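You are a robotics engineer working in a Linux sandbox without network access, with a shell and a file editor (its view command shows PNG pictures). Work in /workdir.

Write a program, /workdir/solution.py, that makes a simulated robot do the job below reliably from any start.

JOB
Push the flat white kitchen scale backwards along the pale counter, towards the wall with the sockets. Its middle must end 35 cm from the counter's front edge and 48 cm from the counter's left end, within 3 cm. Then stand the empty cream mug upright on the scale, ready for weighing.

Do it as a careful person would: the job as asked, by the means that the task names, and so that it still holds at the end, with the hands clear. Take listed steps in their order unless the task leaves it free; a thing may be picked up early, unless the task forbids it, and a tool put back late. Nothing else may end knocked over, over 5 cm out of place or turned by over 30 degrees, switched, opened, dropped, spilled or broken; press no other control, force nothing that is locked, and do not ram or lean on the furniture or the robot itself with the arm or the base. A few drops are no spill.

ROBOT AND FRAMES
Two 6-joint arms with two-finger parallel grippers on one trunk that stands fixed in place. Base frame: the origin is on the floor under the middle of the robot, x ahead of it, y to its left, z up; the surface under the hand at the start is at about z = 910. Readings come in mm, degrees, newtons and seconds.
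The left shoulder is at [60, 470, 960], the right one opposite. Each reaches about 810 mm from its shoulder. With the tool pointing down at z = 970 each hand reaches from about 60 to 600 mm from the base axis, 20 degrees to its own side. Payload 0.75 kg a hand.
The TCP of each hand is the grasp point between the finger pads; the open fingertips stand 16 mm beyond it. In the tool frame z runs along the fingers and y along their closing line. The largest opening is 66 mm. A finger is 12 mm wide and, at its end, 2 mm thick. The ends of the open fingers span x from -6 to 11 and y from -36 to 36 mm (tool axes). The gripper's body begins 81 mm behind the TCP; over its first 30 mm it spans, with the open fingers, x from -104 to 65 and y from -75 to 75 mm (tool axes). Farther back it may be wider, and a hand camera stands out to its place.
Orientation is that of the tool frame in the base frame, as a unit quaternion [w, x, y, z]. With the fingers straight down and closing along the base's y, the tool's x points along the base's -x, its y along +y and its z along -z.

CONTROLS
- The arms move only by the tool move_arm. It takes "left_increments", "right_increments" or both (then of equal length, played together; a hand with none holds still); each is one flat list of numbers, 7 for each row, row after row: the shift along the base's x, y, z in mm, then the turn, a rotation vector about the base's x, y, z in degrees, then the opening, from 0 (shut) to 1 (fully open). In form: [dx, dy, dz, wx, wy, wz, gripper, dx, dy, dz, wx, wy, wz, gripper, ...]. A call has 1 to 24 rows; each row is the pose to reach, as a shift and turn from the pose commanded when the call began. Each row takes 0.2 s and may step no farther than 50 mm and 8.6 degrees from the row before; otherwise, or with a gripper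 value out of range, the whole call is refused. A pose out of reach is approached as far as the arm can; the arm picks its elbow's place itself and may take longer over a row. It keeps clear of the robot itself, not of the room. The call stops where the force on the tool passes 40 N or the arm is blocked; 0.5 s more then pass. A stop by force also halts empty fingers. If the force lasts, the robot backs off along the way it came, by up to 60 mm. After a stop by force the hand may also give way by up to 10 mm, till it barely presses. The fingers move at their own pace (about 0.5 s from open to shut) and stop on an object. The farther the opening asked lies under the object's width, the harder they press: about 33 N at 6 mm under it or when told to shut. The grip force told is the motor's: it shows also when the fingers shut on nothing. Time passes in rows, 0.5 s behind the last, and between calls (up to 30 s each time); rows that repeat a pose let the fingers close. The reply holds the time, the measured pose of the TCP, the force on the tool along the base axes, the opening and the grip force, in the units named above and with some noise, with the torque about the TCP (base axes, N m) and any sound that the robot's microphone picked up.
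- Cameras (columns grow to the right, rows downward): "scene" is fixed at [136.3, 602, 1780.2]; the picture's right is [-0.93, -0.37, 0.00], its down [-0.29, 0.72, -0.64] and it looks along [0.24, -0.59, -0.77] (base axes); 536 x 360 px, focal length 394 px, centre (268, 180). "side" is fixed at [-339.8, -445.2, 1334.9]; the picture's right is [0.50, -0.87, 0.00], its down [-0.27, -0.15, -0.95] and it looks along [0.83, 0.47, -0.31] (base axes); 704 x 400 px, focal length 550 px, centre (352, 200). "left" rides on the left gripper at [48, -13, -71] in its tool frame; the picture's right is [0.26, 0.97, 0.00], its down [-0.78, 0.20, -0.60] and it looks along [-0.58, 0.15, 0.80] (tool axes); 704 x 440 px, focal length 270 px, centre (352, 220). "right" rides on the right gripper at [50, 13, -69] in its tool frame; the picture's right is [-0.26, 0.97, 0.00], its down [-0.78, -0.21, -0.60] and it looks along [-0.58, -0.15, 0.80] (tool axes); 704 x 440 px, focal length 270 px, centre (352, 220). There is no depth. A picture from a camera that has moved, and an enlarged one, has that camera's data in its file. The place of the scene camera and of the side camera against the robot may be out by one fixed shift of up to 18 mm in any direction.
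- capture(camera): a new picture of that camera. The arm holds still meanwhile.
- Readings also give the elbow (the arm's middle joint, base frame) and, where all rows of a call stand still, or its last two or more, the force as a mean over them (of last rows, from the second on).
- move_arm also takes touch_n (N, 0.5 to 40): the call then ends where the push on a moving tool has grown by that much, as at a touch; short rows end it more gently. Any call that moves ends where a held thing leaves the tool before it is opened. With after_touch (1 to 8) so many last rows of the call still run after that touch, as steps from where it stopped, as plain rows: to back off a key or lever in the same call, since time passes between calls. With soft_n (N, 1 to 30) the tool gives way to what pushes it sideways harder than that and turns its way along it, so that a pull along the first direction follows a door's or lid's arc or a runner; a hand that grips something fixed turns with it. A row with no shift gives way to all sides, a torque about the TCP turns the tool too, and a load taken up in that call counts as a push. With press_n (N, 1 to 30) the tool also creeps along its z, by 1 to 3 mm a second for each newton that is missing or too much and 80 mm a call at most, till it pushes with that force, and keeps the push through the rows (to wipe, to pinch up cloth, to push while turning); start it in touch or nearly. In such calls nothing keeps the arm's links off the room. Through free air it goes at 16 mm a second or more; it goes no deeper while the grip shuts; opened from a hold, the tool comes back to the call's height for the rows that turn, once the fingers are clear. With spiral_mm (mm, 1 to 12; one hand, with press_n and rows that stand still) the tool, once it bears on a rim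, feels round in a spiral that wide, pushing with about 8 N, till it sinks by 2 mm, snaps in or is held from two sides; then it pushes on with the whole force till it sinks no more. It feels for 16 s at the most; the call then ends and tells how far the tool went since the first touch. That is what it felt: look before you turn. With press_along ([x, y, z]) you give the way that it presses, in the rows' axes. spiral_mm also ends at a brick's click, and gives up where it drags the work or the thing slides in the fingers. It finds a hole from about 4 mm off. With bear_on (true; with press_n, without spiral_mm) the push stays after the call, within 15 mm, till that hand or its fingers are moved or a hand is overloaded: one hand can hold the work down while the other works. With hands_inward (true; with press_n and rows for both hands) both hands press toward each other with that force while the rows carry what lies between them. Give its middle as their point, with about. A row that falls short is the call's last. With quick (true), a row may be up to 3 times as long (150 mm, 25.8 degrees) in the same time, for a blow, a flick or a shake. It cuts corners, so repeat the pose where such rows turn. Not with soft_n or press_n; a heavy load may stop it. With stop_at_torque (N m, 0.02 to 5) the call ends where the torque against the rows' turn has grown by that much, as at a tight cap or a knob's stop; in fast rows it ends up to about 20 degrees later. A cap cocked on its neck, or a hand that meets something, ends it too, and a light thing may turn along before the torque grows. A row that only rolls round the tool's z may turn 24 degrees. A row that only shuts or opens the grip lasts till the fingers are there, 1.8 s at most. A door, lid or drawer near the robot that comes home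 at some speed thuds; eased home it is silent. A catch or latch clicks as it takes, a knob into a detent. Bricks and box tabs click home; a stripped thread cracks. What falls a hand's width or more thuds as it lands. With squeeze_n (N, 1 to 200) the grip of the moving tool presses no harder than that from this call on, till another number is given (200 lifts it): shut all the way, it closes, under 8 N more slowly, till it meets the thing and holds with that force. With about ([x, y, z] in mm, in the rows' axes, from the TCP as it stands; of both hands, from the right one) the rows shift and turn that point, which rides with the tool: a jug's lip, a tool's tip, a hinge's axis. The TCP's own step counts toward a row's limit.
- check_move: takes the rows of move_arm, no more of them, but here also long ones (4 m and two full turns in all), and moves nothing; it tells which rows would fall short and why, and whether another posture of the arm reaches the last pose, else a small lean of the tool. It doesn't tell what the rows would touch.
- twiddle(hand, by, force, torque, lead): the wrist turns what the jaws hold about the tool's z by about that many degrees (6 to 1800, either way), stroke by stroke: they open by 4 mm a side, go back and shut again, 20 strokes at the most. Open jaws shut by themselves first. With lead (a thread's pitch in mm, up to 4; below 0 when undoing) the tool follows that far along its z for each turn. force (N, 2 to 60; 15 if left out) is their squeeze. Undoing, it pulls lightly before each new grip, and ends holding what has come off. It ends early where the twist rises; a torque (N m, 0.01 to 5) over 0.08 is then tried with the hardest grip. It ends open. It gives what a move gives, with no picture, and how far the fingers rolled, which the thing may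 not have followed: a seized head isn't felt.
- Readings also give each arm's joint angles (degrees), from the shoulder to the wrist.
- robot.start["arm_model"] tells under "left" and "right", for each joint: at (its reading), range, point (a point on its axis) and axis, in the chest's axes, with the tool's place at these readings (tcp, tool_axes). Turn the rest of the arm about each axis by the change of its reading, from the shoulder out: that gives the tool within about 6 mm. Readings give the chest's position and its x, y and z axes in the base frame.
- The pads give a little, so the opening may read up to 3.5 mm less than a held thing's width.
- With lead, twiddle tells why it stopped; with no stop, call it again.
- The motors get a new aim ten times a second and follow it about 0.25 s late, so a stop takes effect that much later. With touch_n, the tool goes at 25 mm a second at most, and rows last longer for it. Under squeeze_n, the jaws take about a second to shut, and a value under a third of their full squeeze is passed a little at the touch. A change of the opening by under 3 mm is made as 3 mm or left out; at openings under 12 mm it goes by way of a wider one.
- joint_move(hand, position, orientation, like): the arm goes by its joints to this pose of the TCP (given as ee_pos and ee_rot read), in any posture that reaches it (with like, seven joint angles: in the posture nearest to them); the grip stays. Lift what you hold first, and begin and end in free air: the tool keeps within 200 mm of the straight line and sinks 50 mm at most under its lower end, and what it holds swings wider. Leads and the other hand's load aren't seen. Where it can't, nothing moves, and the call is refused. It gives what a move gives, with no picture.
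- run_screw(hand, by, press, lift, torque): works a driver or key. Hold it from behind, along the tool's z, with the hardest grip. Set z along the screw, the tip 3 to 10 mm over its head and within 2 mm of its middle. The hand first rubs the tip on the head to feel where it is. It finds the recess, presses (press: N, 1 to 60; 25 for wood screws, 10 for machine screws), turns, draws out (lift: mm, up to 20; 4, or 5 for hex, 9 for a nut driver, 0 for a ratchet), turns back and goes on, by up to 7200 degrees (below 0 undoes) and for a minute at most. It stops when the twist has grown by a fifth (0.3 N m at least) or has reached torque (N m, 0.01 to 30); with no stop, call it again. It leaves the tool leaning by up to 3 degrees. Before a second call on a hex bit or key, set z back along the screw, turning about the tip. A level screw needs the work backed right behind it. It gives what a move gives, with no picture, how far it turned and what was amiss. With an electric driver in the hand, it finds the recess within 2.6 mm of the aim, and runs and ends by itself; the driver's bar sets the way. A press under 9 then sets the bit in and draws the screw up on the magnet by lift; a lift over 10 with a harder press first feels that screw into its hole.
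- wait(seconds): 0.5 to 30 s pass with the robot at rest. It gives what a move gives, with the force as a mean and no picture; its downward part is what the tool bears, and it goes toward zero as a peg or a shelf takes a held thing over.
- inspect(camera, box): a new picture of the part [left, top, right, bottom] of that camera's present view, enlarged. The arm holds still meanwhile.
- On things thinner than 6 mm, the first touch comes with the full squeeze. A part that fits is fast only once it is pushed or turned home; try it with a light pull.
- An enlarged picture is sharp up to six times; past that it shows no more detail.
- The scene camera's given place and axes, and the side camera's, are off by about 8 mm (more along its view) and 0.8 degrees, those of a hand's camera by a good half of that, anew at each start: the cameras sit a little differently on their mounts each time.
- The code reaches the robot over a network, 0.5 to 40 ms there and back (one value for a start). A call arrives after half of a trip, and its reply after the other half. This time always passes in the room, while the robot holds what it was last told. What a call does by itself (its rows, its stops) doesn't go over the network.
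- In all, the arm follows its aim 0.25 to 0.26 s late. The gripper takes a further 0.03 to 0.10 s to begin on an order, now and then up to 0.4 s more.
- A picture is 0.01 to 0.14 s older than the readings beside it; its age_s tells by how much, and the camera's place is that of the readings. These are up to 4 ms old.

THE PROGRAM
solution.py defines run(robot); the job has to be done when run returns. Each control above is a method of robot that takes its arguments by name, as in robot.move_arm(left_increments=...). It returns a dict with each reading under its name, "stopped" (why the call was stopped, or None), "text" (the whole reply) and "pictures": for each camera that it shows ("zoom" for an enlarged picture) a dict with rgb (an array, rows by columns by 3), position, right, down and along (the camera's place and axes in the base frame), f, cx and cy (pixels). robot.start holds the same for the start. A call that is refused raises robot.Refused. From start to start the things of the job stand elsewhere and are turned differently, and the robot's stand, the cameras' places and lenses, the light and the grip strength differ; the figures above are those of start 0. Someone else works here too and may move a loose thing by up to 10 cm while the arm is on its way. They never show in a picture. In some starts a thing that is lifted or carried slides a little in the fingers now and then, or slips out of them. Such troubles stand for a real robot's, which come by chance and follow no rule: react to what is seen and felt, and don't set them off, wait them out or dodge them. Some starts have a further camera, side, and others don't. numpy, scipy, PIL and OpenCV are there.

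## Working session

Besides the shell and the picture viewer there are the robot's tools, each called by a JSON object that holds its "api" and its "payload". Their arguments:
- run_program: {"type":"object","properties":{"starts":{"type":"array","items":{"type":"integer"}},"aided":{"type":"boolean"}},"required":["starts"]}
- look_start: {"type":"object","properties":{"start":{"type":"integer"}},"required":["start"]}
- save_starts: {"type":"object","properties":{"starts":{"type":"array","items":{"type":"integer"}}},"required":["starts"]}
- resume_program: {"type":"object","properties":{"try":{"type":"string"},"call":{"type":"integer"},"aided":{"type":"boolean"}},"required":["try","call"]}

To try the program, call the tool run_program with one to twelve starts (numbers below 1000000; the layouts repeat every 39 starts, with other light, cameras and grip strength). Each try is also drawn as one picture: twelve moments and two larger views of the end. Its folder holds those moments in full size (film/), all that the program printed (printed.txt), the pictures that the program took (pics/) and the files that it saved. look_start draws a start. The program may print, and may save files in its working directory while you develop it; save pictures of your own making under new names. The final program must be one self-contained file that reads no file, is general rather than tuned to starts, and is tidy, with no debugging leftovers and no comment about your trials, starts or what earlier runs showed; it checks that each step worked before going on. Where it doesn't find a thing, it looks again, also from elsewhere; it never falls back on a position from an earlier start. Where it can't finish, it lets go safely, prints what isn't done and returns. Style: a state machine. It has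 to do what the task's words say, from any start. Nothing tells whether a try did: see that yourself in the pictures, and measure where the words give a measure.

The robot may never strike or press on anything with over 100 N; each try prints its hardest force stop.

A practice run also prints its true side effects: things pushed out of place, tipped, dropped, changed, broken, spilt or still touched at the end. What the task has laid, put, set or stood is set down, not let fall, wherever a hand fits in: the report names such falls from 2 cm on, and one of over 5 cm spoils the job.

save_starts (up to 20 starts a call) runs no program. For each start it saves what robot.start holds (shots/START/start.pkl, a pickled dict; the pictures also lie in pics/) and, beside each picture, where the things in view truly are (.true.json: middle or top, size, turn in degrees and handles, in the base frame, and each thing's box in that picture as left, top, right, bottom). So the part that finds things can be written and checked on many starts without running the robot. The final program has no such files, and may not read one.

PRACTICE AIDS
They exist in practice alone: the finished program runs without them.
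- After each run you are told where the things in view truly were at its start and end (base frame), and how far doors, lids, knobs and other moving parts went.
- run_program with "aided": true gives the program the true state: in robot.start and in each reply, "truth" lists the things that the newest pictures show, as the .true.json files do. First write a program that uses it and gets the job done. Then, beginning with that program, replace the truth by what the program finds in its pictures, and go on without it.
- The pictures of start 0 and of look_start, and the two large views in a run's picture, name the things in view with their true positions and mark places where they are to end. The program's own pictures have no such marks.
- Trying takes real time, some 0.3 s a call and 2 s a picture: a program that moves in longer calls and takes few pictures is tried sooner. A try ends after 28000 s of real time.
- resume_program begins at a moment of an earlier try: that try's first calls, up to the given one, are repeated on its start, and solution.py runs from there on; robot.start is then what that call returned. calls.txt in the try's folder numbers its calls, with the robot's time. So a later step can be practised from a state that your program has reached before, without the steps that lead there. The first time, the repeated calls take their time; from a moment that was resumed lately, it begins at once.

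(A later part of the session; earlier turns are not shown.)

{"api": "run_program", "payload": {"starts": [20,21,22,23,24,25,26,27,28,29,30,31]}}

```text
start 20: the program ran to its end; ended at 261 s after 162 calls; force stops 0; side effects: none; picture: runs/020_start20/film.png
truly, at the start (base frame, mm): kitchen scale middle [378.0, -187.0, 919.0], turned -90.0 degrees; tea counter worktop top [579.0, -400.0, 910.0], turned -90.0 degrees; mug middle [494.0, 128.0, 957.0], turned -17.0 degrees; kitchen scale tare button middle [292.0, -242.0, 929.0], slid to -0.0 (shut 0.0, open 2.0); mug middle [389.0, 268.0, 957.0], turned 90.0 degrees; teaspoon middle [370.0, -450.0, 917.0], turned 90.0 degrees; kettle switch middle [573.0, 133.0, 948.0], turned to 0.0 degrees (shut 0.0, open 14.0); top tea counter drawer middle [516.0, 38.0, 787.0], slid to 0.0 (shut 0.0, open 475.0); electric cooking pot heat dial middle [553.0, -460.0, 962.0], turned to 210.0 degrees (shut 210.0, open 0.0); kettle lid middle [671.0, 185.0, 1125.0], turned to -0.0 degrees (shut 0.0, open 82.0); kettle middle [670.0, 157.0, 1024.0], turned -90.0 degrees; kettle base middle [670.0, 188.0, 921.0], turned -90.0 degrees
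truly, at the end (base frame, mm): kitchen scale middle [626.0, -135.0, 919.0], turned -91.0 degrees; tea counter worktop top [579.0, -400.0, 910.0], turned -90.0 degrees; mug middle [648.0, -134.0, 975.0], turned -1.0 degrees; teaspoon middle [370.0, -450.0, 917.0], turned 90.0 degrees; dial middle [380.0, -620.0, 958.0], turned to 0.0 degrees (shut 0.0, open 355.0); kitchen timer middle [380.0, -620.0, 927.0], turned -90.0 degrees; mug middle [389.0, 268.0, 957.0], turned 90.0 degrees; electric cooking pot heat dial middle [553.0, -460.0, 962.0], turned to 210.0 degrees (shut 210.0, open 0.0); electric cooking pot lid middle [683.0, -460.0, 1125.0], turned -90.0 degrees; electric cooking pot middle [683.0, -460.0, 1005.0], turned -90.0 degrees
truly, parts that move: kitchen scale tare button slides from 0 (shut) to 2 (open) mm: -0 at the start, -0 to -0 on the way, -0 at the end; kettle switch turns from 0 (shut) to 14 (open) degrees: 0 at the start, 0 to 0 on the way, 0 at the end; top tea counter drawer slides from 0 (shut) to 475 (open) mm: 0 at the start, 0 to 0 on the way, 0 at the end; electric cooking pot heat dial turns from 210 (shut) to 0 (open) degrees: 210 at the start, 210 to 210 on the way, 210 at the end; kettle lid turns from 0 (shut) to 82 (open) degrees: -0 at the start, -0 to -0 on the way, -0 at the end; dial turns from 0 (shut) to 355 (open) degrees: 0 at the start, 0 to 0 on the way, 0 at the end; second tea counter drawer slides from 0 (shut) to 475 (open) mm: 0 at the start, 0 to 0 on the way, 0 at the end
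feel_height: the scale isn't before the fingers
Done.

start 21: the program ran to its end; ended at 182 s after 116 calls; force stops 0; side effects: none; picture: runs/020_start21/film.png
truly, at the start (base frame, mm): kitchen scale middle [525.0, 53.0, 919.0], turned -90.0 degrees; tea counter worktop top [579.0, -200.0, 910.0], turned -90.0 degrees; mug middle [398.0, 255.0, 957.0], turned -15.0 degrees; kitchen scale tare button middle [439.0, -2.0, 929.0], slid to -0.0 (shut 0.0, open 2.0); teaspoon middle [370.0, -250.0, 917.0], turned 90.0 degrees; mug middle [430.0, 381.0, 957.0], turned 90.0 degrees; kettle switch middle [573.0, 333.0, 948.0], turned to 0.0 degrees (shut 0.0, open 14.0); electric cooking pot heat dial middle [553.0, -260.0, 962.0], turned to 210.0 degrees (shut 210.0, open 0.0); kettle lid middle [671.0, 385.0, 1125.0], turned to -0.0 degrees (shut 0.0, open 82.0); top tea counter drawer middle [516.0, 238.0, 787.0], slid to 0.0 (shut 0.0, open 475.0); dial middle [380.0, -420.0, 958.0], turned to 0.0 degrees (shut 0.0, open 355.0); kitchen timer middle [380.0, -420.0, 927.0], turned -90.0 degrees; kettle middle [670.0, 357.0, 1024.0], turned -90.0 degrees
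truly, at the end (base frame, mm): kitchen scale middle [627.0, 72.0, 919.0], turned -91.0 degrees; tea counter worktop top [579.0, -200.0, 910.0], turned -90.0 degrees; mug middle [646.0, 50.0, 975.0], turned -3.0 degrees; dial middle [380.0, -420.0, 958.0], turned to 0.0 degrees (shut 0.0, open 355.0); kitchen timer middle [380.0, -420.0, 927.0], turned -90.0 degrees; mug middle [430.0, 381.0, 957.0], turned 90.0 degrees; teaspoon middle [370.0, -250.0, 917.0], turned 90.0 degrees; induction plate heat dial middle [429.0, -760.0, 947.0], turned to 210.0 degrees (shut 210.0, open 0.0); kettle switch middle [573.0, 333.0, 948.0], turned to 0.0 degrees (shut 0.0, open 14.0); electric cooking pot heat dial middle [553.0, -260.0, 962.0], turned to 210.0 degrees (shut 210.0, open 0.0); kettle lid middle [671.0, 385.0, 1125.0], turned to -0.0 degrees (shut 0.0, open 82.0); induction plate middle [605.0, -680.0, 942.0], turned -90.0 degrees; kettle middle [670.0, 357.0, 1024.0], turned -90.0 degrees
truly, parts that move: kitchen scale tare button slides from 0 (shut) to 2 (open) mm: -0 at the start, -0 to -0 on the way, -0 at the end; kettle switch turns from 0 (shut) to 14 (open) degrees: 0 at the start, 0 to 0 on the way, 0 at the end; electric cooking pot heat dial turns from 210 (shut) to 0 (open) degrees: 210 at the start, 210 to 210 on the way, 210 at the end; kettle lid turns from 0 (shut) to 82 (open) degrees: -0 at the start, -0 to -0 on the way, -0 at the end; top tea counter drawer slides from 0 (shut) to 475 (open) mm: 0 at the start, 0 to 0 on the way, 0 at the end; dial turns from 0 (shut) to 355 (open) degrees: 0 at the start, 0 to 0 on the way, 0 at the end; induction plate heat dial turns from 210 (shut) to 0 (open) degrees: 210 at the start, 210 to 210 on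 the way, 210 at the end
pick_up: the fingers missed the mug's wall
Done.

start 22: the program ran to its end; ended at 664 s after 467 calls; force stops 0; side effects: mug tipped; picture: runs/020_start22/film.png
truly, at the start (base frame, mm): kitchen scale middle [422.0, 79.0, 919.0], turned -90.0 degrees; tea counter worktop top [629.0, -50.0, 910.0], turned -90.0 degrees; mug middle [529.0, 386.0, 957.0], turned -5.0 degrees; mug middle [480.0, 529.0, 957.0], turned 90.0 degrees; dial middle [430.0, -270.0, 958.0], turned to 0.0 degrees (shut 0.0, open 355.0); induction plate heat dial middle [479.0, -610.0, 947.0], turned to 210.0 degrees (shut 210.0, open 0.0); kitchen timer middle [430.0, -270.0, 927.0], turned -90.0 degrees; kitchen scale tare button middle [336.0, 24.0, 929.0], slid to -0.0 (shut 0.0, open 2.0); kettle switch middle [623.0, 483.0, 948.0], turned to 0.0 degrees (shut 0.0, open 14.0); top tea counter drawer middle [566.0, 388.0, 787.0], slid to 0.0 (shut 0.0, open 475.0); induction plate middle [655.0, -530.0, 942.0], turned -90.0 degrees
truly, at the end (base frame, mm): kitchen scale middle [671.0, 210.0, 919.0], turned -85.0 degrees; tea counter worktop top [629.0, -50.0, 910.0], turned -90.0 degrees; mug middle [607.0, 253.0, 959.0], turned 65.0 degrees; induction plate heat dial middle [479.0, -610.0, 947.0], turned to 210.0 degrees (shut 210.0, open 0.0); dial middle [430.0, -270.0, 958.0], turned to 0.0 degrees (shut 0.0, open 355.0); kitchen timer middle [430.0, -270.0, 927.0], turned -90.0 degrees; teaspoon middle [420.0, -100.0, 917.0], turned 90.0 degrees; kitchen scale tare button middle [590.0, 148.0, 929.0], slid to -0.0 (shut 0.0, open 2.0); electric cooking pot heat dial middle [603.0, -110.0, 962.0], turned to 210.0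 degrees (shut 210.0, open 0.0); induction plate middle [655.0, -530.0, 942.0], turned -90.0 degrees
truly, parts that move: dial turns from 0 (shut) to 355 (open) degrees: 0 at the start, 0 to 0 on the way, 0 at the end; induction plate heat dial turns from 210 (shut) to 0 (open) degrees: 210 at the start, 210 to 210 on the way, 210 at the end; kitchen scale tare button slides from 0 (shut) to 2 (open) mm: -0 at the start, -0 to -0 on the way, -0 at the end; kettle switch turns from 0 (shut) to 14 (open) degrees: 0 at the start, 0 to 0 on the way, 0 at the end; top tea counter drawer slides from 0 (shut) to 475 (open) mm: 0 at the start, 0 to 0 on the way, 0 at the end; kettle lid turns from 0 (shut) to 82 (open) degrees: -0 at the start, -0 to -0 on the way, -0 at the end; electric cooking pot heat dial turns from 210 (shut) to 0 (open) degrees: 210 at the start, 210 to 210 on the way, 210 at the end; left tea counter cupboard door turns from 0 (shut) to 94 (open) degrees: 0 at the start, 0 to 0 on the way, 0 at the end
push: the scale isn't before the fingers
set_down: the mug slipped out
find_mug: the cream mug isn't to be seen standing
search: the scale isn't to be seen
  return _methods._mean(a, axis=axis, dtype=dtype,
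  ret = ret.dtype.type(ret / rcount)
search: the scale isn't to be seen
search: the scale isn't to be seen
survey: the counter's corner isn't to be made out
survey: the counter's corner isn't to be made out
survey: the counter's corner isn't to be made out
survey: the counter's corner isn't to be made out
survey: the counter's corner isn't to be made out
survey: the counter's corner isn't to be made out
survey: the counter's corner isn't to be made out
Not done: the mug isn't on the scale

start 23: the program ran to its end; ended at 212 s after 134 calls; force stops 0; side effects: none; picture: runs/020_start23/film.png
truly, at the start (base frame, mm): kitchen scale middle [377.0, 20.0, 919.0], turned -90.0 degrees; tea counter worktop top [579.0, -100.0, 910.0], turned -90.0 degrees; mug middle [346.0, 246.0, 957.0], turned 61.0 degrees; kitchen scale tare button middle [291.0, -35.0, 929.0], slid to -0.0 (shut 0.0, open 2.0); mug middle [430.0, 432.0, 957.0], turned 90.0 degrees; teaspoon middle [370.0, -150.0, 917.0], turned 90.0 degrees; kettle switch middle [573.0, 433.0, 948.0], turned to 0.0 degrees (shut 0.0, open 14.0); dial middle [380.0, -320.0, 958.0], turned to 0.0 degrees (shut 0.0, open 355.0); electric cooking pot heat dial middle [553.0, -160.0, 962.0], turned to 210.0 degrees (shut 210.0, open 0.0); kitchen timer middle [380.0, -320.0, 927.0], turned -90.0 degrees; kettle lid middle [671.0, 485.0, 1125.0], turned to -0.0 degrees (shut 0.0, open 82.0); kettle middle [670.0, 457.0, 1024.0], turned -90.0 degrees; kettle base middle [670.0, 488.0, 921.0], turned -90.0 degrees; electric cooking pot lid middle [683.0, -160.0, 1125.0], turned -90.0 degrees; electric cooking pot middle [683.0, -160.0, 1005.0], turned -90.0 degrees
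truly, at the end (base frame, mm): kitchen scale middle [624.0, 166.0, 919.0], turned -91.0 degrees; tea counter worktop top [579.0, -100.0, 910.0], turned -90.0 degrees; mug middle [636.0, 177.0, 975.0], turned 53.0 degrees; mug middle [430.0, 432.0, 957.0], turned 90.0 degrees; dial middle [380.0, -320.0, 958.0], turned to 0.0 degrees (shut 0.0, open 355.0); kitchen timer middle [380.0, -320.0, 927.0], turned -90.0 degrees; induction plate heat dial middle [429.0, -660.0, 947.0], turned to 210.0 degrees (shut 210.0, open 0.0); kettle switch middle [573.0, 433.0, 948.0], turned to 0.0 degrees (shut 0.0, open 14.0); kettle lid middle [671.0, 485.0, 1125.0], turned to -0.0 degrees (shut 0.0, open 82.0); induction plate middle [605.0, -580.0, 942.0], turned -90.0 degrees; kettle middle [670.0, 457.0, 1024.0], turned -90.0 degrees; teaspoon middle [370.0, -150.0, 917.0], turned 90.0 degrees
truly, parts that move: kitchen scale tare button slides from 0 (shut) to 2 (open) mm: -0 at the start, -0 to -0 on the way, -0 at the end; kettle switch turns from 0 (shut) to 14 (open) degrees: 0 at the start, 0 to 0 on the way, 0 at the end; dial turns from 0 (shut) to 355 (open) degrees: 0 at the start, 0 to 0 on the way, 0 at the end; electric cooking pot heat dial turns from 210 (shut) to 0 (open) degrees: 210 at the start, 210 to 210 on the way, 210 at the end; kettle lid turns from 0 (shut) to 82 (open) degrees: -0 at the start, -0 to -0 on the way, -0 at the end; induction plate heat dial turns from 210 (shut) to 0 (open) degrees: 210 at the start, 210 to 210 on the way, 210 at the end; left tea counter cupboard door turns from 0 (shut) to 94 (open) degrees: 0 at the start, 0 to 0 on the way, 0 at the end; top tea counter drawer slides from 0 (shut) to 475 (open) mm: 0 at the start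, 0 to 0 on the way, 0 at the end
Done.

start 24: the program ran to its end; ended at 152 s after 106 calls; force stops 0; side effects: none; picture: runs/020_start24/film.png
truly, at the start (base frame, mm): kitchen scale middle [484.0, -144.0, 919.0], turned -90.0 degrees; tea counter worktop top [579.0, -400.0, 910.0], turned -90.0 degrees; mug middle [348.0, 33.0, 957.0], turned 18.0 degrees; kitchen scale tare button middle [398.0, -199.0, 929.0], slid to -0.0 (shut 0.0, open 2.0); mug middle [430.0, 217.0, 957.0], turned 90.0 degrees; teaspoon middle [370.0, -450.0, 917.0], turned 90.0 degrees; kettle switch middle [573.0, 133.0, 948.0], turned to 0.0 degrees (shut 0.0, open 14.0); electric cooking pot heat dial middle [553.0, -460.0, 962.0], turned to 210.0 degrees (shut 210.0, open 0.0); top tea counter drawer middle [516.0, 38.0, 787.0], slid to 0.0 (shut 0.0, open 475.0); kettle lid middle [671.0, 185.0, 1125.0], turned to -0.0 degrees (shut 0.0, open 82.0); kettle middle [670.0, 157.0, 1024.0], turned -90.0 degrees; kettle base middle [670.0, 188.0, 921.0], turned -90.0 degrees; dial middle [380.0, -620.0, 958.0], turned to 0.0 degrees (shut 0.0, open 355.0)
truly, at the end (base frame, mm): kitchen scale middle [622.0, -130.0, 919.0], turned -91.0 degrees; tea counter worktop top [579.0, -400.0, 910.0], turned -90.0 degrees; mug middle [639.0, -133.0, 975.0], turned -5.0 degrees; dial middle [380.0, -620.0, 958.0], turned to 0.0 degrees (shut 0.0, open 355.0); teaspoon middle [370.0, -450.0, 917.0], turned 90.0 degrees; kitchen timer middle [380.0, -620.0, 927.0], turned -90.0 degrees; electric cooking pot heat dial middle [553.0, -460.0, 962.0], turned to 210.0 degrees (shut 210.0, open 0.0); mug middle [430.0, 217.0, 957.0], turned 90.0 degrees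; electric cooking pot lid middle [683.0, -460.0, 1125.0], turned -90.0 degrees; electric cooking pot middle [683.0, -460.0, 1005.0], turned -90.0 degrees
truly, parts that move: kitchen scale tare button slides from 0 (shut) to 2 (open) mm: -0 at the start, -0 to -0 on the way, -0 at the end; kettle switch turns from 0 (shut) to 14 (open) degrees: 0 at the start, 0 to 0 on the way, 0 at the end; electric cooking pot heat dial turns from 210 (shut) to 0 (open) degrees: 210 at the start, 210 to 210 on the way, 210 at the end; top tea counter drawer slides from 0 (shut) to 475 (open) mm: 0 at the start, 0 to 0 on the way, 0 at the end; kettle lid turns from 0 (shut) to 82 (open) degrees: -0 at the start, -0 to -0 on the way, -0 at the end; dial turns from 0 (shut) to 355 (open) degrees: 0 at the start, 0 to 0 on the way, 0 at the end
Done.

start 25: the program ran to its end; ended at 135 s after 85 calls; force stops 0; side effects: none; picture: runs/020_start25/film.png
truly, at the start (base frame, mm): kitchen scale middle [536.0, -258.0, 919.0], turned -90.0 degrees; tea counter worktop top [579.0, -500.0, 910.0], turned -90.0 degrees; mug middle [378.0, -24.0, 957.0], turned 174.0 degrees; kitchen scale tare button middle [450.0, -313.0, 929.0], slid to -0.0 (shut 0.0, open 2.0); teaspoon middle [370.0, -550.0, 917.0], turned 90.0 degrees; mug middle [487.0, 168.0, 957.0], turned 90.0 degrees; electric cooking pot heat dial middle [553.0, -560.0, 962.0], turned to 210.0 degrees (shut 210.0, open 0.0); kettle switch middle [573.0, 33.0, 948.0], turned to 0.0 degrees (shut 0.0, open 14.0); top tea counter drawer middle [516.0, -62.0, 787.0], slid to 0.0 (shut 0.0, open 475.0)
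truly, at the end (base frame, mm): kitchen scale middle [623.0, -229.0, 919.0], turned -91.0 degrees; tea counter worktop top [579.0, -500.0, 910.0], turned -90.0 degrees; mug middle [624.0, -238.0, 975.0], turned -169.0 degrees; teaspoon middle [370.0, -550.0, 917.0], turned 90.0 degrees; dial middle [380.0, -720.0, 958.0], turned to 0.0 degrees (shut 0.0, open 355.0); kitchen timer middle [380.0, -720.0, 927.0], turned -90.0 degrees; electric cooking pot heat dial middle [553.0, -560.0, 962.0], turned to 210.0 degrees (shut 210.0, open 0.0); kitchen scale tare button middle [536.0, -282.0, 929.0], slid to -0.0 (shut 0.0, open 2.0); electric cooking pot lid middle [683.0, -560.0, 1125.0], turned -90.0 degrees; mug middle [487.0, 168.0, 957.0], turned 90.0 degrees
truly, parts that move: kitchen scale tare button slides from 0 (shut) to 2 (open) mm: -0 at the start, -0 to -0 on the way, -0 at the end; electric cooking pot heat dial turns from 210 (shut) to 0 (open) degrees: 210 at the start, 210 to 210 on the way, 210 at the end; kettle switch turns from 0 (shut) to 14 (open) degrees: 0 at the start, 0 to 0 on the way, 0 at the end; top tea counter drawer slides from 0 (shut) to 475 (open) mm: 0 at the start, 0 to 0 on the way, 0 at the end; dial turns from 0 (shut) to 355 (open) degrees: 0 at the start, 0 to 0 on the way, 0 at the end; kettle lid turns from 0 (shut) to 82 (open) degrees: -0 at the start, -0 to -0 on the way, -0 at the end; second tea counter drawer slides from 0 (shut) to 475 (open) mm: 0 at the start, 0 to 0 on the way, 0 at the end
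Done.

start 26: the program ran to its end; ended at 143 s after 91 calls; force stops 0; side effects: none; picture: runs/020_start26/film.png
truly, at the start (base frame, mm): kitchen scale middle [478.0, -207.0, 919.0], turned -90.0 degrees; tea counter worktop top [579.0, -400.0, 910.0], turned -90.0 degrees; mug middle [311.0, -141.0, 957.0], turned -86.0 degrees; kitchen scale tare button middle [392.0, -262.0, 929.0], slid to -0.0 (shut 0.0, open 2.0); teaspoon middle [370.0, -450.0, 917.0], turned 90.0 degrees; electric cooking pot heat dial middle [553.0, -460.0, 962.0], turned to 210.0 degrees (shut 210.0, open 0.0); dial middle [380.0, -620.0, 958.0], turned to 0.0 degrees (shut 0.0, open 355.0); kitchen timer middle [380.0, -620.0, 927.0], turned -90.0 degrees; electric cooking pot lid middle [683.0, -460.0, 1125.0], turned -90.0 degrees; electric cooking pot middle [683.0, -460.0, 1005.0], turned -90.0 degrees; mug middle [430.0, 123.0, 957.0], turned 90.0 degrees; kettle lid middle [671.0, 185.0, 1125.0], turned to -0.0 degrees (shut 0.0, open 82.0); kettle switch middle [573.0, 133.0, 948.0], turned to 0.0 degrees (shut 0.0, open 14.0); kettle middle [670.0, 157.0, 1024.0], turned -90.0 degrees; kettle base middle [670.0, 188.0, 921.0], turned -90.0 degrees
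truly, at the end (base frame, mm): kitchen scale middle [617.0, -136.0, 919.0], turned -94.0 degrees; tea counter worktop top [579.0, -400.0, 910.0], turned -90.0 degrees; mug middle [631.0, -160.0, 975.0], turned -44.0 degrees; teaspoon middle [370.0, -450.0, 917.0], turned 90.0 degrees; dial middle [380.0, -620.0, 958.0], turned to 0.0 degrees (shut 0.0, open 355.0); kitchen timer middle [380.0, -620.0, 927.0], turned -90.0 degrees; electric cooking pot heat dial middle [553.0, -460.0, 962.0], turned to 210.0 degrees (shut 210.0, open 0.0); electric cooking pot lid middle [683.0, -460.0, 1125.0], turned -90.0 degrees; mug middle [430.0, 123.0, 957.0], turned 90.0 degrees; electric cooking pot middle [683.0, -460.0, 1005.0], turned -90.0 degrees
truly, parts that move: kitchen scale tare button slides from 0 (shut) to 2 (open) mm: -0 at the start, -0 to -0 on the way, -0 at the end; electric cooking pot heat dial turns from 210 (shut) to 0 (open) degrees: 210 at the start, 210 to 210 on the way, 210 at the end; dial turns from 0 (shut) to 355 (open) degrees: 0 at the start, 0 to 0 on the way, 0 at the end; kettle lid turns from 0 (shut) to 82 (open) degrees: -0 at the start, -0 to -0 on the way, -0 at the end; kettle switch turns from 0 (shut) to 14 (open) degrees: 0 at the start, 0 to 0 on the way, 0 at the end; top tea counter drawer slides from 0 (shut) to 475 (open) mm: 0 at the start, 0 to 0 on the way, 0 at the end; second tea counter drawer slides from 0 (shut) to 475 (open) mm: 0 at the start, 0 to 0 on the way, 0 at the end
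push: the scale isn't before the fingers
Done.

start 27: the program ran to its end; ended at 170 s after 114 calls; force stops 0; side effects: none; picture: runs/020_start27/film.png
truly, at the start (base frame, mm): kitchen scale middle [462.0, -133.0, 919.0], turned -90.0 degrees; tea counter worktop top [579.0, -400.0, 910.0], turned -90.0 degrees; mug middle [441.0, 33.0, 957.0], turned -87.0 degrees; kitchen scale tare button middle [376.0, -188.0, 929.0], slid to -0.0 (shut 0.0, open 2.0); mug middle [430.0, 210.0, 957.0], turned 90.0 degrees; teaspoon middle [370.0, -450.0, 917.0], turned 90.0 degrees; electric cooking pot heat dial middle [553.0, -460.0, 962.0], turned to 210.0 degrees (shut 210.0, open 0.0); kettle switch middle [573.0, 133.0, 948.0], turned to 0.0 degrees (shut 0.0, open 14.0); top tea counter drawer middle [516.0, 38.0, 787.0], slid to 0.0 (shut 0.0, open 475.0); dial middle [380.0, -620.0, 958.0], turned to 0.0 degrees (shut 0.0, open 355.0); kettle lid middle [671.0, 185.0, 1125.0], turned to -0.0 degrees (shut 0.0, open 82.0); electric cooking pot lid middle [683.0, -460.0, 1125.0], turned -90.0 degrees; kitchen timer middle [380.0, -620.0, 927.0], turned -90.0 degrees; kettle middle [670.0, 157.0, 1024.0], turned -90.0 degrees; electric cooking pot middle [683.0, -460.0, 1005.0], turned -90.0 degrees; kettle base middle [670.0, 188.0, 921.0], turned -90.0 degrees
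truly, at the end (base frame, mm): kitchen scale middle [626.0, -125.0, 919.0], turned -91.0 degrees; tea counter worktop top [579.0, -400.0, 910.0], turned -90.0 degrees; mug middle [617.0, -153.0, 975.0], turned -129.0 degrees; teaspoon middle [370.0, -450.0, 917.0], turned 90.0 degrees; dial middle [380.0, -620.0, 958.0], turned to 0.0 degrees (shut 0.0, open 355.0); kitchen timer middle [380.0, -620.0, 927.0], turned -90.0 degrees; electric cooking pot heat dial middle [553.0, -460.0, 962.0], turned to 210.0 degrees (shut 210.0, open 0.0); mug middle [430.0, 210.0, 957.0], turned 90.0 degrees; electric cooking pot lid middle [683.0, -460.0, 1125.0], turned -90.0 degrees; electric cooking pot middle [683.0, -460.0, 1005.0], turned -90.0 degrees
truly, parts that move: kitchen scale tare button slides from 0 (shut) to 2 (open) mm: -0 at the start, -0 to -0 on the way, -0 at the end; electric cooking pot heat dial turns from 210 (shut) to 0 (open) degrees: 210 at the start, 210 to 210 on the way, 210 at the end; kettle switch turns from 0 (shut) to 14 (open) degrees: 0 at the start, 0 to 0 on the way, 0 at the end; top tea counter drawer slides from 0 (shut) to 475 (open) mm: 0 at the start, 0 to 0 on the way, 0 at the end; dial turns from 0 (shut) to 355 (open) degrees: 0 at the start, 0 to 0 on the way, 0 at the end; kettle lid turns from 0 (shut) to 82 (open) degrees: -0 at the start, -0 to -0 on the way, -0 at the end; second tea counter drawer slides from 0 (shut) to 475 (open) mm: 0 at the start, 0 to 0 on the way, 0 at the end
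Done.

start 28: the program ran to its end; ended at 175 s after 117 calls; force stops 0; side effects: none; picture: runs/020_start28/film.png
truly, at the start (base frame, mm): kitchen scale middle [383.0, -164.0, 919.0], turned -90.0 degrees; tea counter worktop top [579.0, -400.0, 910.0], turned -90.0 degrees; mug middle [409.0, 54.0, 957.0], turned -33.0 degrees; kitchen scale tare button middle [297.0, -219.0, 929.0], slid to -0.0 (shut 0.0, open 2.0); mug middle [430.0, 191.0, 957.0], turned 90.0 degrees; teaspoon middle [370.0, -450.0, 917.0], turned 90.0 degrees; kettle switch middle [573.0, 133.0, 948.0], turned to 0.0 degrees (shut 0.0, open 14.0); top tea counter drawer middle [516.0, 38.0, 787.0], slid to 0.0 (shut 0.0, open 475.0); electric cooking pot heat dial middle [553.0, -460.0, 962.0], turned to 210.0 degrees (shut 210.0, open 0.0); kettle lid middle [671.0, 185.0, 1125.0], turned to -0.0 degrees (shut 0.0, open 82.0); kettle middle [670.0, 157.0, 1024.0], turned -90.0 degrees; kettle base middle [670.0, 188.0, 921.0], turned -90.0 degrees
truly, at the end (base frame, mm): kitchen scale middle [625.0, -132.0, 919.0], turned -91.0 degrees; tea counter worktop top [579.0, -400.0, 910.0], turned -90.0 degrees; mug middle [636.0, -141.0, 975.0], turned -27.0 degrees; teaspoon middle [370.0, -450.0, 917.0], turned 90.0 degrees; dial middle [380.0, -620.0, 958.0], turned to 0.0 degrees (shut 0.0, open 355.0); kitchen timer middle [380.0, -620.0, 927.0], turned -90.0 degrees; electric cooking pot heat dial middle [553.0, -460.0, 962.0], turned to 210.0 degrees (shut 210.0, open 0.0); mug middle [430.0, 191.0, 957.0], turned 90.0 degrees; electric cooking pot lid middle [683.0, -460.0, 1125.0], turned -90.0 degrees; electric cooking pot middle [683.0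, -460.0, 1005.0], turned -90.0 degrees
truly, parts that move: kitchen scale tare button slides from 0 (shut) to 2 (open) mm: -0 at the start, -0 to -0 on the way, -0 at the end; kettle switch turns from 0 (shut) to 14 (open) degrees: 0 at the start, 0 to 0 on the way, 0 at the end; top tea counter drawer slides from 0 (shut) to 475 (open) mm: 0 at the start, 0 to 0 on the way, 0 at the end; electric cooking pot heat dial turns from 210 (shut) to 0 (open) degrees: 210 at the start, 210 to 210 on the way, 210 at the end; kettle lid turns from 0 (shut) to 82 (open) degrees: -0 at the start, -0 to -0 on the way, -0 at the end; dial turns from 0 (shut) to 355 (open) degrees: 0 at the start, 0 to 0 on the way, 0 at the end; second tea counter drawer slides from 0 (shut) to 475 (open) mm: 0 at the start, 0 to 0 on the way, 0 at the end
Done.

start 29: the program ran to its end; ended at 297 s after 199 calls; force stops 0; side effects: none; picture: runs/020_start29/film.png
truly, at the start (base frame, mm): kitchen scale middle [365.0, -132.0, 919.0], turned -90.0 degrees; tea counter worktop top [579.0, -450.0, 910.0], turned -90.0 degrees; mug middle [434.0, 57.0, 957.0], turned -143.0 degrees; kitchen scale tare button middle [279.0, -187.0, 929.0], slid to -0.0 (shut 0.0, open 2.0); mug middle [394.0, 218.0, 957.0], turned 90.0 degrees; kettle switch middle [573.0, 83.0, 948.0], turned to 0.0 degrees (shut 0.0, open 14.0); teaspoon middle [370.0, -500.0, 917.0], turned 90.0 degrees; kettle lid middle [671.0, 135.0, 1125.0], turned to -0.0 degrees (shut 0.0, open 82.0); top tea counter drawer middle [516.0, -12.0, 787.0], slid to 0.0 (shut 0.0, open 475.0); kettle middle [670.0, 107.0, 1024.0], turned -90.0 degrees; electric cooking pot heat dial middle [553.0, -510.0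, 962.0], turned to 210.0 degrees (shut 210.0, open 0.0); kettle base middle [670.0, 138.0, 921.0], turned -90.0 degrees
truly, at the end (base frame, mm): kitchen scale middle [624.0, -184.0, 919.0], turned -88.0 degrees; tea counter worktop top [579.0, -450.0, 910.0], turned -90.0 degrees; mug middle [618.0, -199.0, 975.0], turned -141.0 degrees; teaspoon middle [370.0, -500.0, 917.0], turned 90.0 degrees; dial middle [380.0, -670.0, 958.0], turned to 0.0 degrees (shut 0.0, open 355.0); kitchen timer middle [380.0, -670.0, 927.0], turned -90.0 degrees; electric cooking pot heat dial middle [553.0, -510.0, 962.0], turned to 210.0 degrees (shut 210.0, open 0.0); mug middle [394.0, 218.0, 957.0], turned 90.0 degrees; electric cooking pot lid middle [683.0, -510.0, 1125.0], turned -90.0 degrees; kitchen scale tare button middle [539.0, -241.0, 929.0], slid to -0.0 (shut 0.0, open 2.0); electric cooking pot middle [683.0, -510.0, 1005.0], turned -90.0 degrees
truly, parts that move: kitchen scale tare button slides from 0 (shut) to 2 (open) mm: -0 at the start, -0 to -0 on the way, -0 at the end; kettle switch turns from 0 (shut) to 14 (open) degrees: 0 at the start, 0 to 0 on the way, 0 at the end; kettle lid turns from 0 (shut) to 82 (open) degrees: -0 at the start, -0 to -0 on the way, -0 at the end; top tea counter drawer slides from 0 (shut) to 475 (open) mm: 0 at the start, 0 to 0 on the way, 0 at the end; electric cooking pot heat dial turns from 210 (shut) to 0 (open) degrees: 210 at the start, 210 to 210 on the way, 210 at the end; dial turns from 0 (shut) to 355 (open) degrees: 0 at the start, 0 to 0 on the way, 0 at the end; wall cupboard light button slides from 0 (shut) to 2 (open) mm: -0 at the start, -0 to -0 on the way, -0 at the end; second tea counter drawer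 slides from 0 (shut) to 475 (open) mm: 0 at the start, 0 to 0 on the way, 0 at the end
search: the scale isn't to be seen
feel_height: the scale isn't before the fingers
Done.

start 30: the program ran to its end; ended at 121 s after 75 calls; force stops 1, the hardest at 40 N; side effects: none; picture: runs/020_start30/film.png
truly, at the start (base frame, mm): kitchen scale middle [597.0, -127.0, 919.0], turned -90.0 degrees; tea counter worktop top [629.0, -400.0, 910.0], turned -90.0 degrees; mug middle [490.0, 71.0, 957.0], turned 145.0 degrees; kitchen scale tare button middle [511.0, -182.0, 929.0], slid to -0.0 (shut 0.0, open 2.0); teaspoon middle [420.0, -450.0, 917.0], turned 90.0 degrees; mug middle [550.0, 268.0, 957.0], turned 90.0 degrees; kettle switch middle [623.0, 133.0, 948.0], turned to 0.0 degrees (shut 0.0, open 14.0); top tea counter drawer middle [566.0, 38.0, 787.0], slid to 0.0 (shut 0.0, open 475.0); electric cooking pot heat dial middle [603.0, -460.0, 962.0], turned to 210.0 degrees (shut 210.0, open 0.0); kettle lid middle [721.0, 185.0, 1125.0], turned to -0.0 degrees (shut 0.0, open 82.0)
truly, at the end (base frame, mm): kitchen scale middle [674.0, -123.0, 919.0], turned -91.0 degrees; tea counter worktop top [629.0, -400.0, 910.0], turned -90.0 degrees; mug middle [674.0, -120.0, 975.0], turned 110.0 degrees; teaspoon middle [420.0, -450.0, 917.0], turned 90.0 degrees; dial middle [430.0, -620.0, 958.0], turned to 0.0 degrees (shut 0.0, open 355.0); kitchen timer middle [430.0, -620.0, 927.0], turned -90.0 degrees; electric cooking pot heat dial middle [603.0, -460.0, 962.0], turned to 210.0 degrees (shut 210.0, open 0.0); mug middle [550.0, 268.0, 957.0], turned 90.0 degrees
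truly, parts that move: kitchen scale tare button slides from 0 (shut) to 2 (open) mm: -0 at the start, -0 to -0 on the way, -0 at the end; kettle switch turns from 0 (shut) to 14 (open) degrees: 0 at the start, 0 to 0 on the way, 0 at the end; top tea counter drawer slides from 0 (shut) to 475 (open) mm: 0 at the start, 0 to 0 on the way, 0 at the end; electric cooking pot heat dial turns from 210 (shut) to 0 (open) degrees: 210 at the start, 210 to 210 on the way, 210 at the end; kettle lid turns from 0 (shut) to 82 (open) degrees: -0 at the start, -0 to -0 on the way, -0 at the end; dial turns from 0 (shut) to 355 (open) degrees: 0 at the start, 0 to 0 on the way, 0 at the end; second tea counter drawer slides from 0 (shut) to 475 (open) mm: 0 at the start, 0 to 0 on the way, 0 at the end
Done.

start 31: the program ran to its end; ended at 212 s after 132 calls; force stops 0; side effects: none; picture: runs/020_start31/film.png
truly, at the start (base frame, mm): kitchen scale middle [432.0, -260.0, 919.0], turned -90.0 degrees; tea counter worktop top [579.0, -400.0, 910.0], turned -90.0 degrees; mug middle [454.0, 69.0, 957.0], turned 43.0 degrees; kitchen scale tare button middle [346.0, -315.0, 929.0], slid to -0.0 (shut 0.0, open 2.0); mug middle [386.0, 268.0, 957.0], turned 90.0 degrees; teaspoon middle [370.0, -450.0, 917.0], turned 90.0 degrees; electric cooking pot heat dial middle [553.0, -460.0, 962.0], turned to 210.0 degrees (shut 210.0, open 0.0); kettle lid middle [671.0, 185.0, 1125.0], turned to -0.0 degrees (shut 0.0, open 82.0); kettle switch middle [573.0, 133.0, 948.0], turned to 0.0 degrees (shut 0.0, open 14.0); kettle middle [670.0, 157.0, 1024.0], turned -90.0 degrees; kettle base middle [670.0, 188.0, 921.0], turned -90.0 degrees
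truly, at the end (base frame, mm): kitchen scale middle [627.0, -139.0, 919.0], turned -98.0 degrees; tea counter worktop top [579.0, -400.0, 910.0], turned -90.0 degrees; mug middle [667.0, -131.0, 975.0], turned 22.0 degrees; teaspoon middle [370.0, -450.0, 917.0], turned 90.0 degrees; dial middle [380.0, -620.0, 958.0], turned to 0.0 degrees (shut 0.0, open 355.0); kitchen timer middle [380.0, -620.0, 927.0], turned -90.0 degrees; mug middle [386.0, 268.0, 957.0], turned 90.0 degrees; electric cooking pot heat dial middle [553.0, -460.0, 962.0], turned to 210.0 degrees (shut 210.0, open 0.0); electric cooking pot lid middle [683.0, -460.0, 1125.0], turned -90.0 degrees; electric cooking pot middle [683.0, -460.0, 1005.0], turned -90.0 degrees
truly, parts that move: kitchen scale tare button slides from 0 (shut) to 2 (open) mm: -0 at the start, -0 to -0 on the way, -0 at the end; electric cooking pot heat dial turns from 210 (shut) to 0 (open) degrees: 210 at the start, 210 to 210 on the way, 210 at the end; kettle lid turns from 0 (shut) to 82 (open) degrees: -0 at the start, -0 to -0 on the way, -0 at the end; kettle switch turns from 0 (shut) to 14 (open) degrees: 0 at the start, 0 to 0 on the way, 0 at the end; dial turns from 0 (shut) to 355 (open) degrees: 0 at the start, 0 to 0 on the way, 0 at the end; top tea counter drawer slides from 0 (shut) to 475 (open) mm: 0 at the start, 0 to 0 on the way, 0 at the end
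Done.
```

View /workdir/runs/020_start22/film.png

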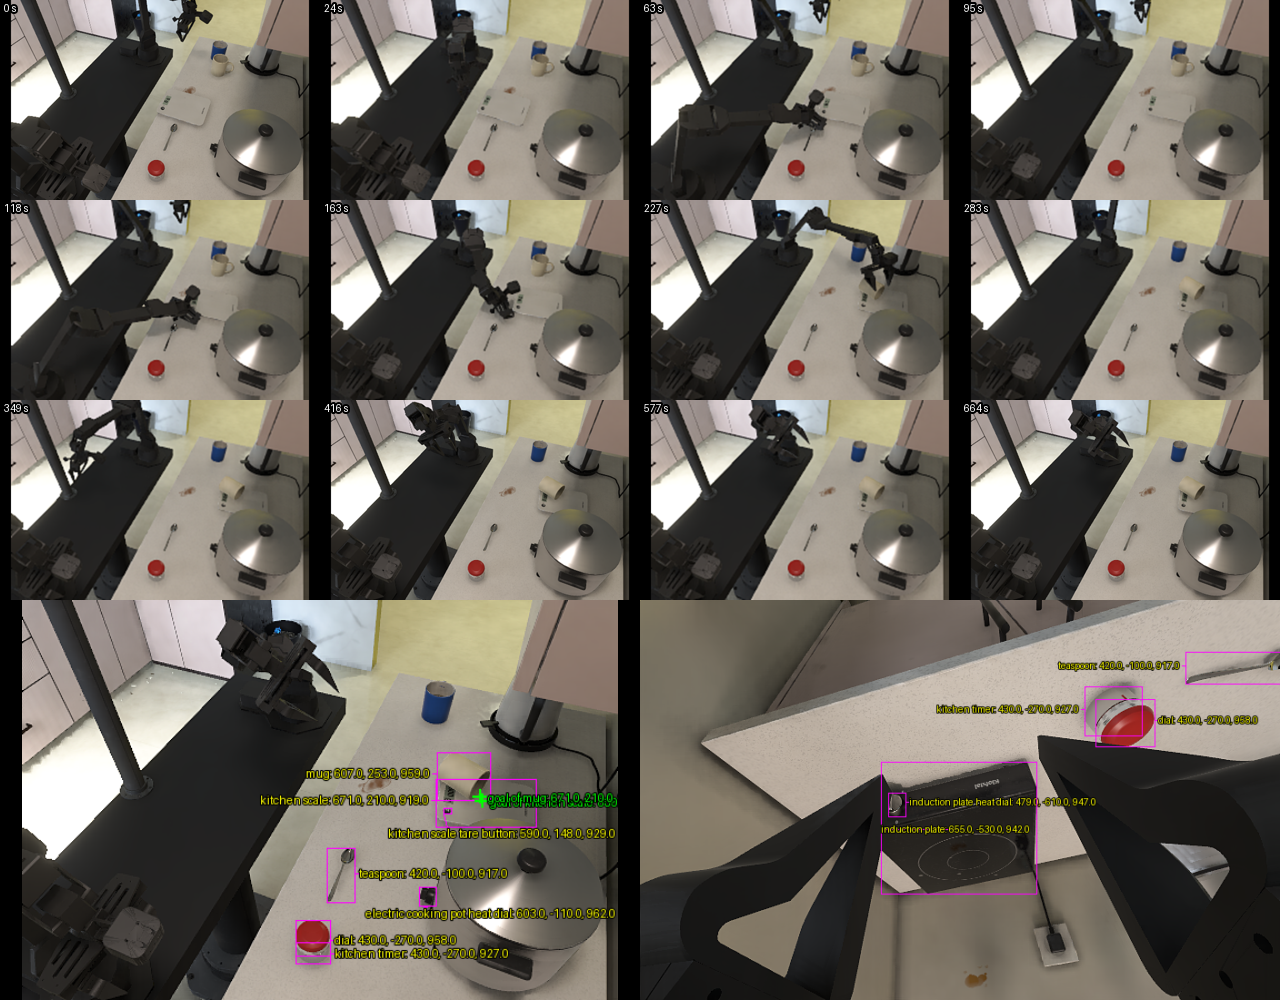

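```bash
cd /workdir && ls runs/020_start22 && head -c 9000 runs/020_start22/calls.txt | cut -c1-150 | head -170
```

```text
calls.txt
film
film.png
pics
printed.txt
solution.py
1 0.2 s capture
2 1.4 s capture
3 6.0 s move_arm
4 6.0 s capture
5 10.9 s move_arm
6 11.0 s capture
7 15.5 s move_arm
8 15.5 s capture
9 23.6 s move_arm
10 24.8 s move_arm
11 24.8 s capture
12 27.0 s move_arm
13 27.0 s capture
14 29.6 s move_arm
15 32.7 s move_arm
16 32.8 s capture
17 37.6 s move_arm
18 37.7 s capture
19 46.0 s move_arm
20 50.3 s move_arm
21 51.6 s move_arm
22 51.6 s capture
23 53.9 s move_arm
24 54.0 s capture
25 55.1 s move_arm
26 55.1 s capture
27 56.3 s move_arm
28 57.4 s move_arm
29 58.8 s move_arm
30 59.7 s move_arm
31 60.8 s move_arm
32 62.0 s move_arm
33 62.0 s capture
34 63.4 s move_arm
35 63.4 s capture
36 64.8 s move_arm
37 65.9 s move_arm
38 65.9 s capture
39 67.5 s move_arm
40 67.5 s capture
41 69.1 s move_arm
42 69.1 s capture
43 70.5 s move_arm
44 71.8 s move_arm
45 74.2 s move_arm
46 78.6 s move_arm
47 83.9 s move_arm
48 84.8 s move_arm
49 84.9 s capture
50 94.8 s move_arm
51 95.8 s move_arm
52 100.0 s move_arm
53 101.1 s move_arm
54 101.1 s capture
55 103.8 s move_arm
56 103.9 s capture
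57 104.8 s move_arm
58 104.9 s capture
59 106.0 s move_arm
60 107.4 s move_arm
61 108.5 s move_arm
62 109.6 s move_arm
63 110.6 s move_arm
64 111.7 s move_arm
65 112.8 s move_arm
66 112.9 s capture
67 114.2 s move_arm
68 114.3 s capture
69 115.6 s move_arm
70 116.8 s move_arm
71 116.8 s capture
72 118.4 s move_arm
73 118.4 s capture
74 119.9 s move_arm
75 120.0 s capture
76 121.3 s move_arm
77 122.9 s move_arm
78 125.3 s move_arm
79 129.8 s move_arm
80 135.2 s move_arm
81 136.1 s move_arm
82 136.2 s capture
83 154.0 s move_arm
84 155.4 s move_arm
85 156.7 s move_arm
86 156.8 s capture
87 159.5 s move_arm
88 159.5 s capture
89 160.7 s move_arm
90 160.7 s capture
91 161.7 s move_arm
92 163.0 s move_arm
93 164.1 s move_arm
94 165.1 s move_arm
95 166.2 s move_arm
96 167.3 s move_arm
97 167.4 s capture
98 168.7 s move_arm
99 168.8 s capture
100 169.9 s move_arm
101 171.1 s move_arm
102 171.1 s capture
103 172.7 s move_arm
104 172.7 s capture
105 174.2 s move_arm
106 174.3 s capture
107 175.8 s move_arm
108 175.9 s capture
109 177.4 s move_arm
110 177.4 s capture
111 179.0 s move_arm
112 179.1 s capture
113 180.4 s move_arm
114 181.7 s move_arm
115 184.8 s move_arm
116 188.9 s move_arm
117 188.9 s capture
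118 193.9 s move_arm
119 193.9 s capture
120 201.3 s move_arm
121 204.4 s move_arm
122 205.4 s move_arm
123 205.4 s capture
124 207.2 s move_arm
125 207.2 s capture
126 208.8 s move_arm
127 210.6 s move_arm
128 211.9 s move_arm
129 212.8 s move_arm
130 213.8 s move_arm
131 213.8 s capture
132 215.4 s move_arm
133 215.4 s capture
134 217.0 s move_arm
135 217.0 s capture
136 218.4 s move_arm
137 218.4 s capture
138 219.8 s move_arm
139 221.1 s move_arm
140 223.6 s move_arm
141 225.3 s move_arm
142 227.0 s move_arm
143 230.3 s move_arm
144 235.7 s move_arm
145 237.0 s move_arm
146 238.4 s move_arm
147 238.4 s capture
148 240.5 s move_arm
149 243.3 s move_arm
150 243.3 s capture
151 246.2 s move_arm
152 246.3 s capture
153 249.7 s move_arm
154 249.7 s capture
155 251.3 s move_arm
156 251.3 s capture
157 252.7 s move_arm
158 256.6 s move_arm
159 256.7 s capture
160 260.1 s move_arm
161 260.1 s capture
162 262.3 s move_arm
163 262.3 s capture
164 264.5 s move_arm
165 266.0 s move_arm
166 266.0 s capture
167 266.7 s capture
168 267.7 s capture
169 270.6 s move_arm
170 271.9 s move_arm
```

```bash
cd /workdir && cat dev/show.py && ls runs/020_start22/pics | sed -n 1,140p | tr '\n' ' ' && ls runs/020_start22/film && cat dev/build.sh dev/trace.py dev/tr.py dev/sum.sh
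```

```text
# show.py cols scale run:call,call ...
import sys,pickle,cv2,numpy as np
ims=[]
for a in sys.argv[3:]:
    d,ns=a.split(':'); L=[x for x in pickle.load(open(f'runs/{d}/log.pkl','rb')) if x[0]!='mark']
    for n in ns.split(','):
        im=np.ascontiguousarray(list(L[int(n)][2]['pictures'].values())[0]['rgb'][...,::-1]); im=cv2.resize(im,(704,440))
        cv2.putText(im,f'{d} {n}',(4,24),0,0.8,(0,255,255),2); ims.append(im)
c=int(sys.argv[1]); f=float(sys.argv[2])
while len(ims)%c: ims.append(ims[0]*0)
cv2.imwrite('v/a.png',cv2.resize(np.vstack([np.hstack(ims[i:i+c]) for i in range(0,len(ims),c)]),None,fx=f,fy=f,interpolation=cv2.INTER_AREA))
000_left.json 000_left.png 000_right.json 000_right.png 000_scene.json 000_scene.png 000_side.json 000_side.png 001_scene.json 001_scene.png 002_side.json 002_side.png 005_left.json 005_left.png 007_left.json 007_left.png 010_left.json 010_left.png 014_left.json 014_left.png 016_left.json 016_left.png 020_left.json 020_left.png 023_left.json 023_left.png 029_right.json 029_right.png 031_right.json 031_right.png 033_right.json 033_right.png 041_right.json 041_right.png 044_right.json 044_right.png 047_right.json 047_right.png 049_right.json 049_right.png 052_right.json 052_right.png 061_left.json 061_left.png 068_right.json 068_right.png 070_right.json 070_right.png 072_right.json 072_right.png 082_right.json 082_right.png 084_right.json 084_right.png 087_right.json 087_right.png 090_right.json 090_right.png 092_right.json 092_right.png 101_left.json 101_left.png 106_left.json 106_left.png 108_left.json 108_left.png 110_left.json 110_left.png 118_left.json 118_left.png 120_left.json 120_left.png 123_left.json 123_left.png 126_left.json 126_left.png 128_left.json 128_left.png 130_left.json 130_left.png 132_left.json 132_left.png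 134_left.json 134_left.png 140_left.json 140_left.png 143_left.json 143_left.png 148_left.json 148_left.png 150_left.json 150_left.png 156_left.json 156_left.png 159_left.json 159_left.png 161_left.json 161_left.png 163_left.json 163_left.png 174_left.json 174_left.png 178_left.json 178_left.png 180_left.json 180_left.png 182_left.json 182_left.png 184_left.json 184_left.png 188_left.json 188_left.png 190_left.json 190_left.png 192_left.json 192_left.png 195_left.json 195_left.png 196_scene.json 196_scene.png 197_side.json 197_side.png 202_left.json 202_left.png 207_left.json 207_left.png 211_left.json 211_left.png 215_left.json 215_left.png 217_left.json 217_left.png 219_left.json 219_left.png 222_left.json 222_left.png 224_left.json 224_left.png 227_left.json 227_left.png 00_0s.png
01_24s.png
02_63s.png
03_95s.png
04_118s.png
05_163s.png
06_227s.png
07_283s.png
08_349s.png
09_416s.png
10_577s.png
11_664s.png
#!/bin/bash
cd /workdir
if [ "$1" = final ]; then cat dev/p[1-8]_*.py > solution.py; else cat dev/p[1-8]_*.py dev/harness.py dev/trace.py > solution.py; fi
python3 -c "import solution" && python3 -m pyflakes solution.py 2>/dev/null | head

_run=run
def run(robot):
    spy=Spy(robot); job=Job(spy); T=spy.truth; out=open('trace.txt','w')
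    def log(*a): print(*a,file=out,flush=True)
    def ncall(): return sum(n not in('mark','start') for n,_,_ in spy.log)
    def clock(): return [r['clock'] for _,_,r in spy.log if 'clock' in r][-1]
    def truth():
        s=''
        if 'kitchen scale' in T:
            S=true_scale(T); s+=f' |TS{S.xy}{np.degrees(S.yaw):.0f}'
            if job.scale is not None: s+=f' d{job.scale.xy-S.xy}{np.degrees(wrap(job.scale.yaw-S.yaw)):.1f}'
        if 'cream' in T:
            M=true_mug(T['cream']); s+=f' TM{M.xy} z{T["cream"]["foot_top_z"][0]} t{T["cream"]["tilt"]}'
            if job.mug is not None: s+=f' d{job.mug.xy-M.xy}{None if job.mug.yaw is None else round(np.degrees(wrap(job.mug.yaw-M.yaw)))}'
        return s
    now=['']
    def wrap_state(n):
        f=getattr(job,n)
        def g(*a):
            now[0]=n; extra=''
            p=job.plan
            if n=='push': extra=f' {p.arm.name} hold{np.degrees(p.hold.yaw):.0f} tilt{np.degrees(p.tilt):.0f} len{p.length:.0f} top{int(p.on_top)}'
            if n=='pick_up': extra=f' {p.pinch.arm.name} s{p.pinch.side} t{np.degrees(p.pinch.tilt):.0f} h{np.degrees(p.heading):.0f} turn{np.degrees(p.turn):.0f} to{p.target.xy}{p.target.rim}'
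            if n=='choose': extra=f' miss{job.goal-job.scale.xy} others{[m.xy for m in job.other_mugs]} lit{len(job.litter)}'
            log(f'#{ncall()} {clock():.0f}s {n.upper()}{extra}{truth()}')
            try: return f(*a)
            except Exception as e: log('  !!',repr(e)); raise
        g.__name__=n; setattr(job,n,g)
    for n in STATES:
        if hasattr(job,n): wrap_state(n)
    h=job.hands; cap=h.capture; play=h.play
    def capture(camera):
        spy.mark(now[0],errors={a.name:(a.shift.copy(),a.twist.copy()) for a in h.arms}); p=cap(camera); log(f'  #{ncall()} pic {camera}{truth()}'); return p
    h.capture=capture
    def play_(arm,path):
        ok=play(arm,path); P=arm.pose(path[-1])[0]; r=spy.log[-1][2]
        if not ok or now[0] in VERBOSE or norm(arm.position-P)>15: log(f'  #{ncall()} mv {arm.name[0]} at{arm.position} err{arm.position-P} F{np.array(r[arm.name+"_force"])} w{arm.width}',f'BIG sag{np.degrees(arm.sag)}' if norm(arm.position-P)>15 else '','' if ok else 'STOP '+r['stopped'][:70])
        return ok
    h.play=play_
    for a in h.arms:
        def tr(view,a=a,f=a.trust):
            P=a.position.copy(); A=a.axes.copy(); f(view); log(f'    trust {a.name[0]} dP{a.position-P} dA{np.degrees(rotation_vector(a.axes@A.T))} tw{np.degrees(rotation_vector(a.twist))} tcp{a.position-a.reading[0]} cal{a.calibrated}')
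        a.trust=tr
    global scale_drift
    drift_=scale_drift
    def scale_drift(*a):
        d=drift_(*a); log('    drift',d); return d
    try: job.run()
    except Exception: log(traceback.format_exc()); print('CRASH',traceback.format_exc()[-400:])
    finally:
        log(f'#{ncall()} {clock():.0f}s END{truth()}'); spy.save()
STATES='search survey find_mug choose push feel_height shove pick_up carry set_down recover right_mug'.split()
VERBOSE=('push','feel_height','shove','pick_up','carry','set_down')
import sys,re
# tr.py run from to [filter]
L=open(f'runs/{sys.argv[1]}/trace.txt').read().split('\n'); a,b=int(sys.argv[2]),int(sys.argv[3]); mode=sys.argv[4] if len(sys.argv)>4 else 's'
n=0
for l in L:
    m=re.search(r'#(\d+)',l); n=int(m.group(1)) if m else n
    if not a<=n<=b: continue
    l=re.sub(r' +',' ',l).replace('[ ','[').replace(' ]',']').replace('array','')
    if 's' in mode and 'm' not in mode: l=re.sub(r' TM.*','',l)
    if 'm' in mode and 's' not in mode: l=re.sub(r'\|TS.*? TM','TM',l)
    if 'h' in mode and not (l.startswith('#') or '!!' in l or 'STOP' in l) or 'h' in mode and re.search('FIND_MUG|RECOVER|SHOVE|FEEL_H',l): continue
    if ' mv ' in l: l=re.sub(r'(\d)\.\d',r'\1',l).replace(' w66','').replace('.]',']').replace('. ',' ')
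    print(l[:190])
#!/bin/bash
for d in runs/$1_*; do echo -n "${d#*start}: "; grep -E "^#.*(PUSH|PICK_UP|END)|STOP|!!" $d/trace.txt | sed -E 's/^#[0-9]+ [0-9]+s //; s/END.*/./; s/\|.*//; s/.*STOP.*/STOP/; s/PUSH (.)[a-z]+ hold/\1/; s/ tilt/t/; s/ len/L/; s/ top0//; s/ top1/^/; s/PICK_UP (.)[a-z]+ s.?. (t[0-9]+).*/[\1 \2]/; s/ *!! Setback\(.(.*).\)/<\1>/' | tr '\n' ' ' | tr -s ' '; echo; done
```

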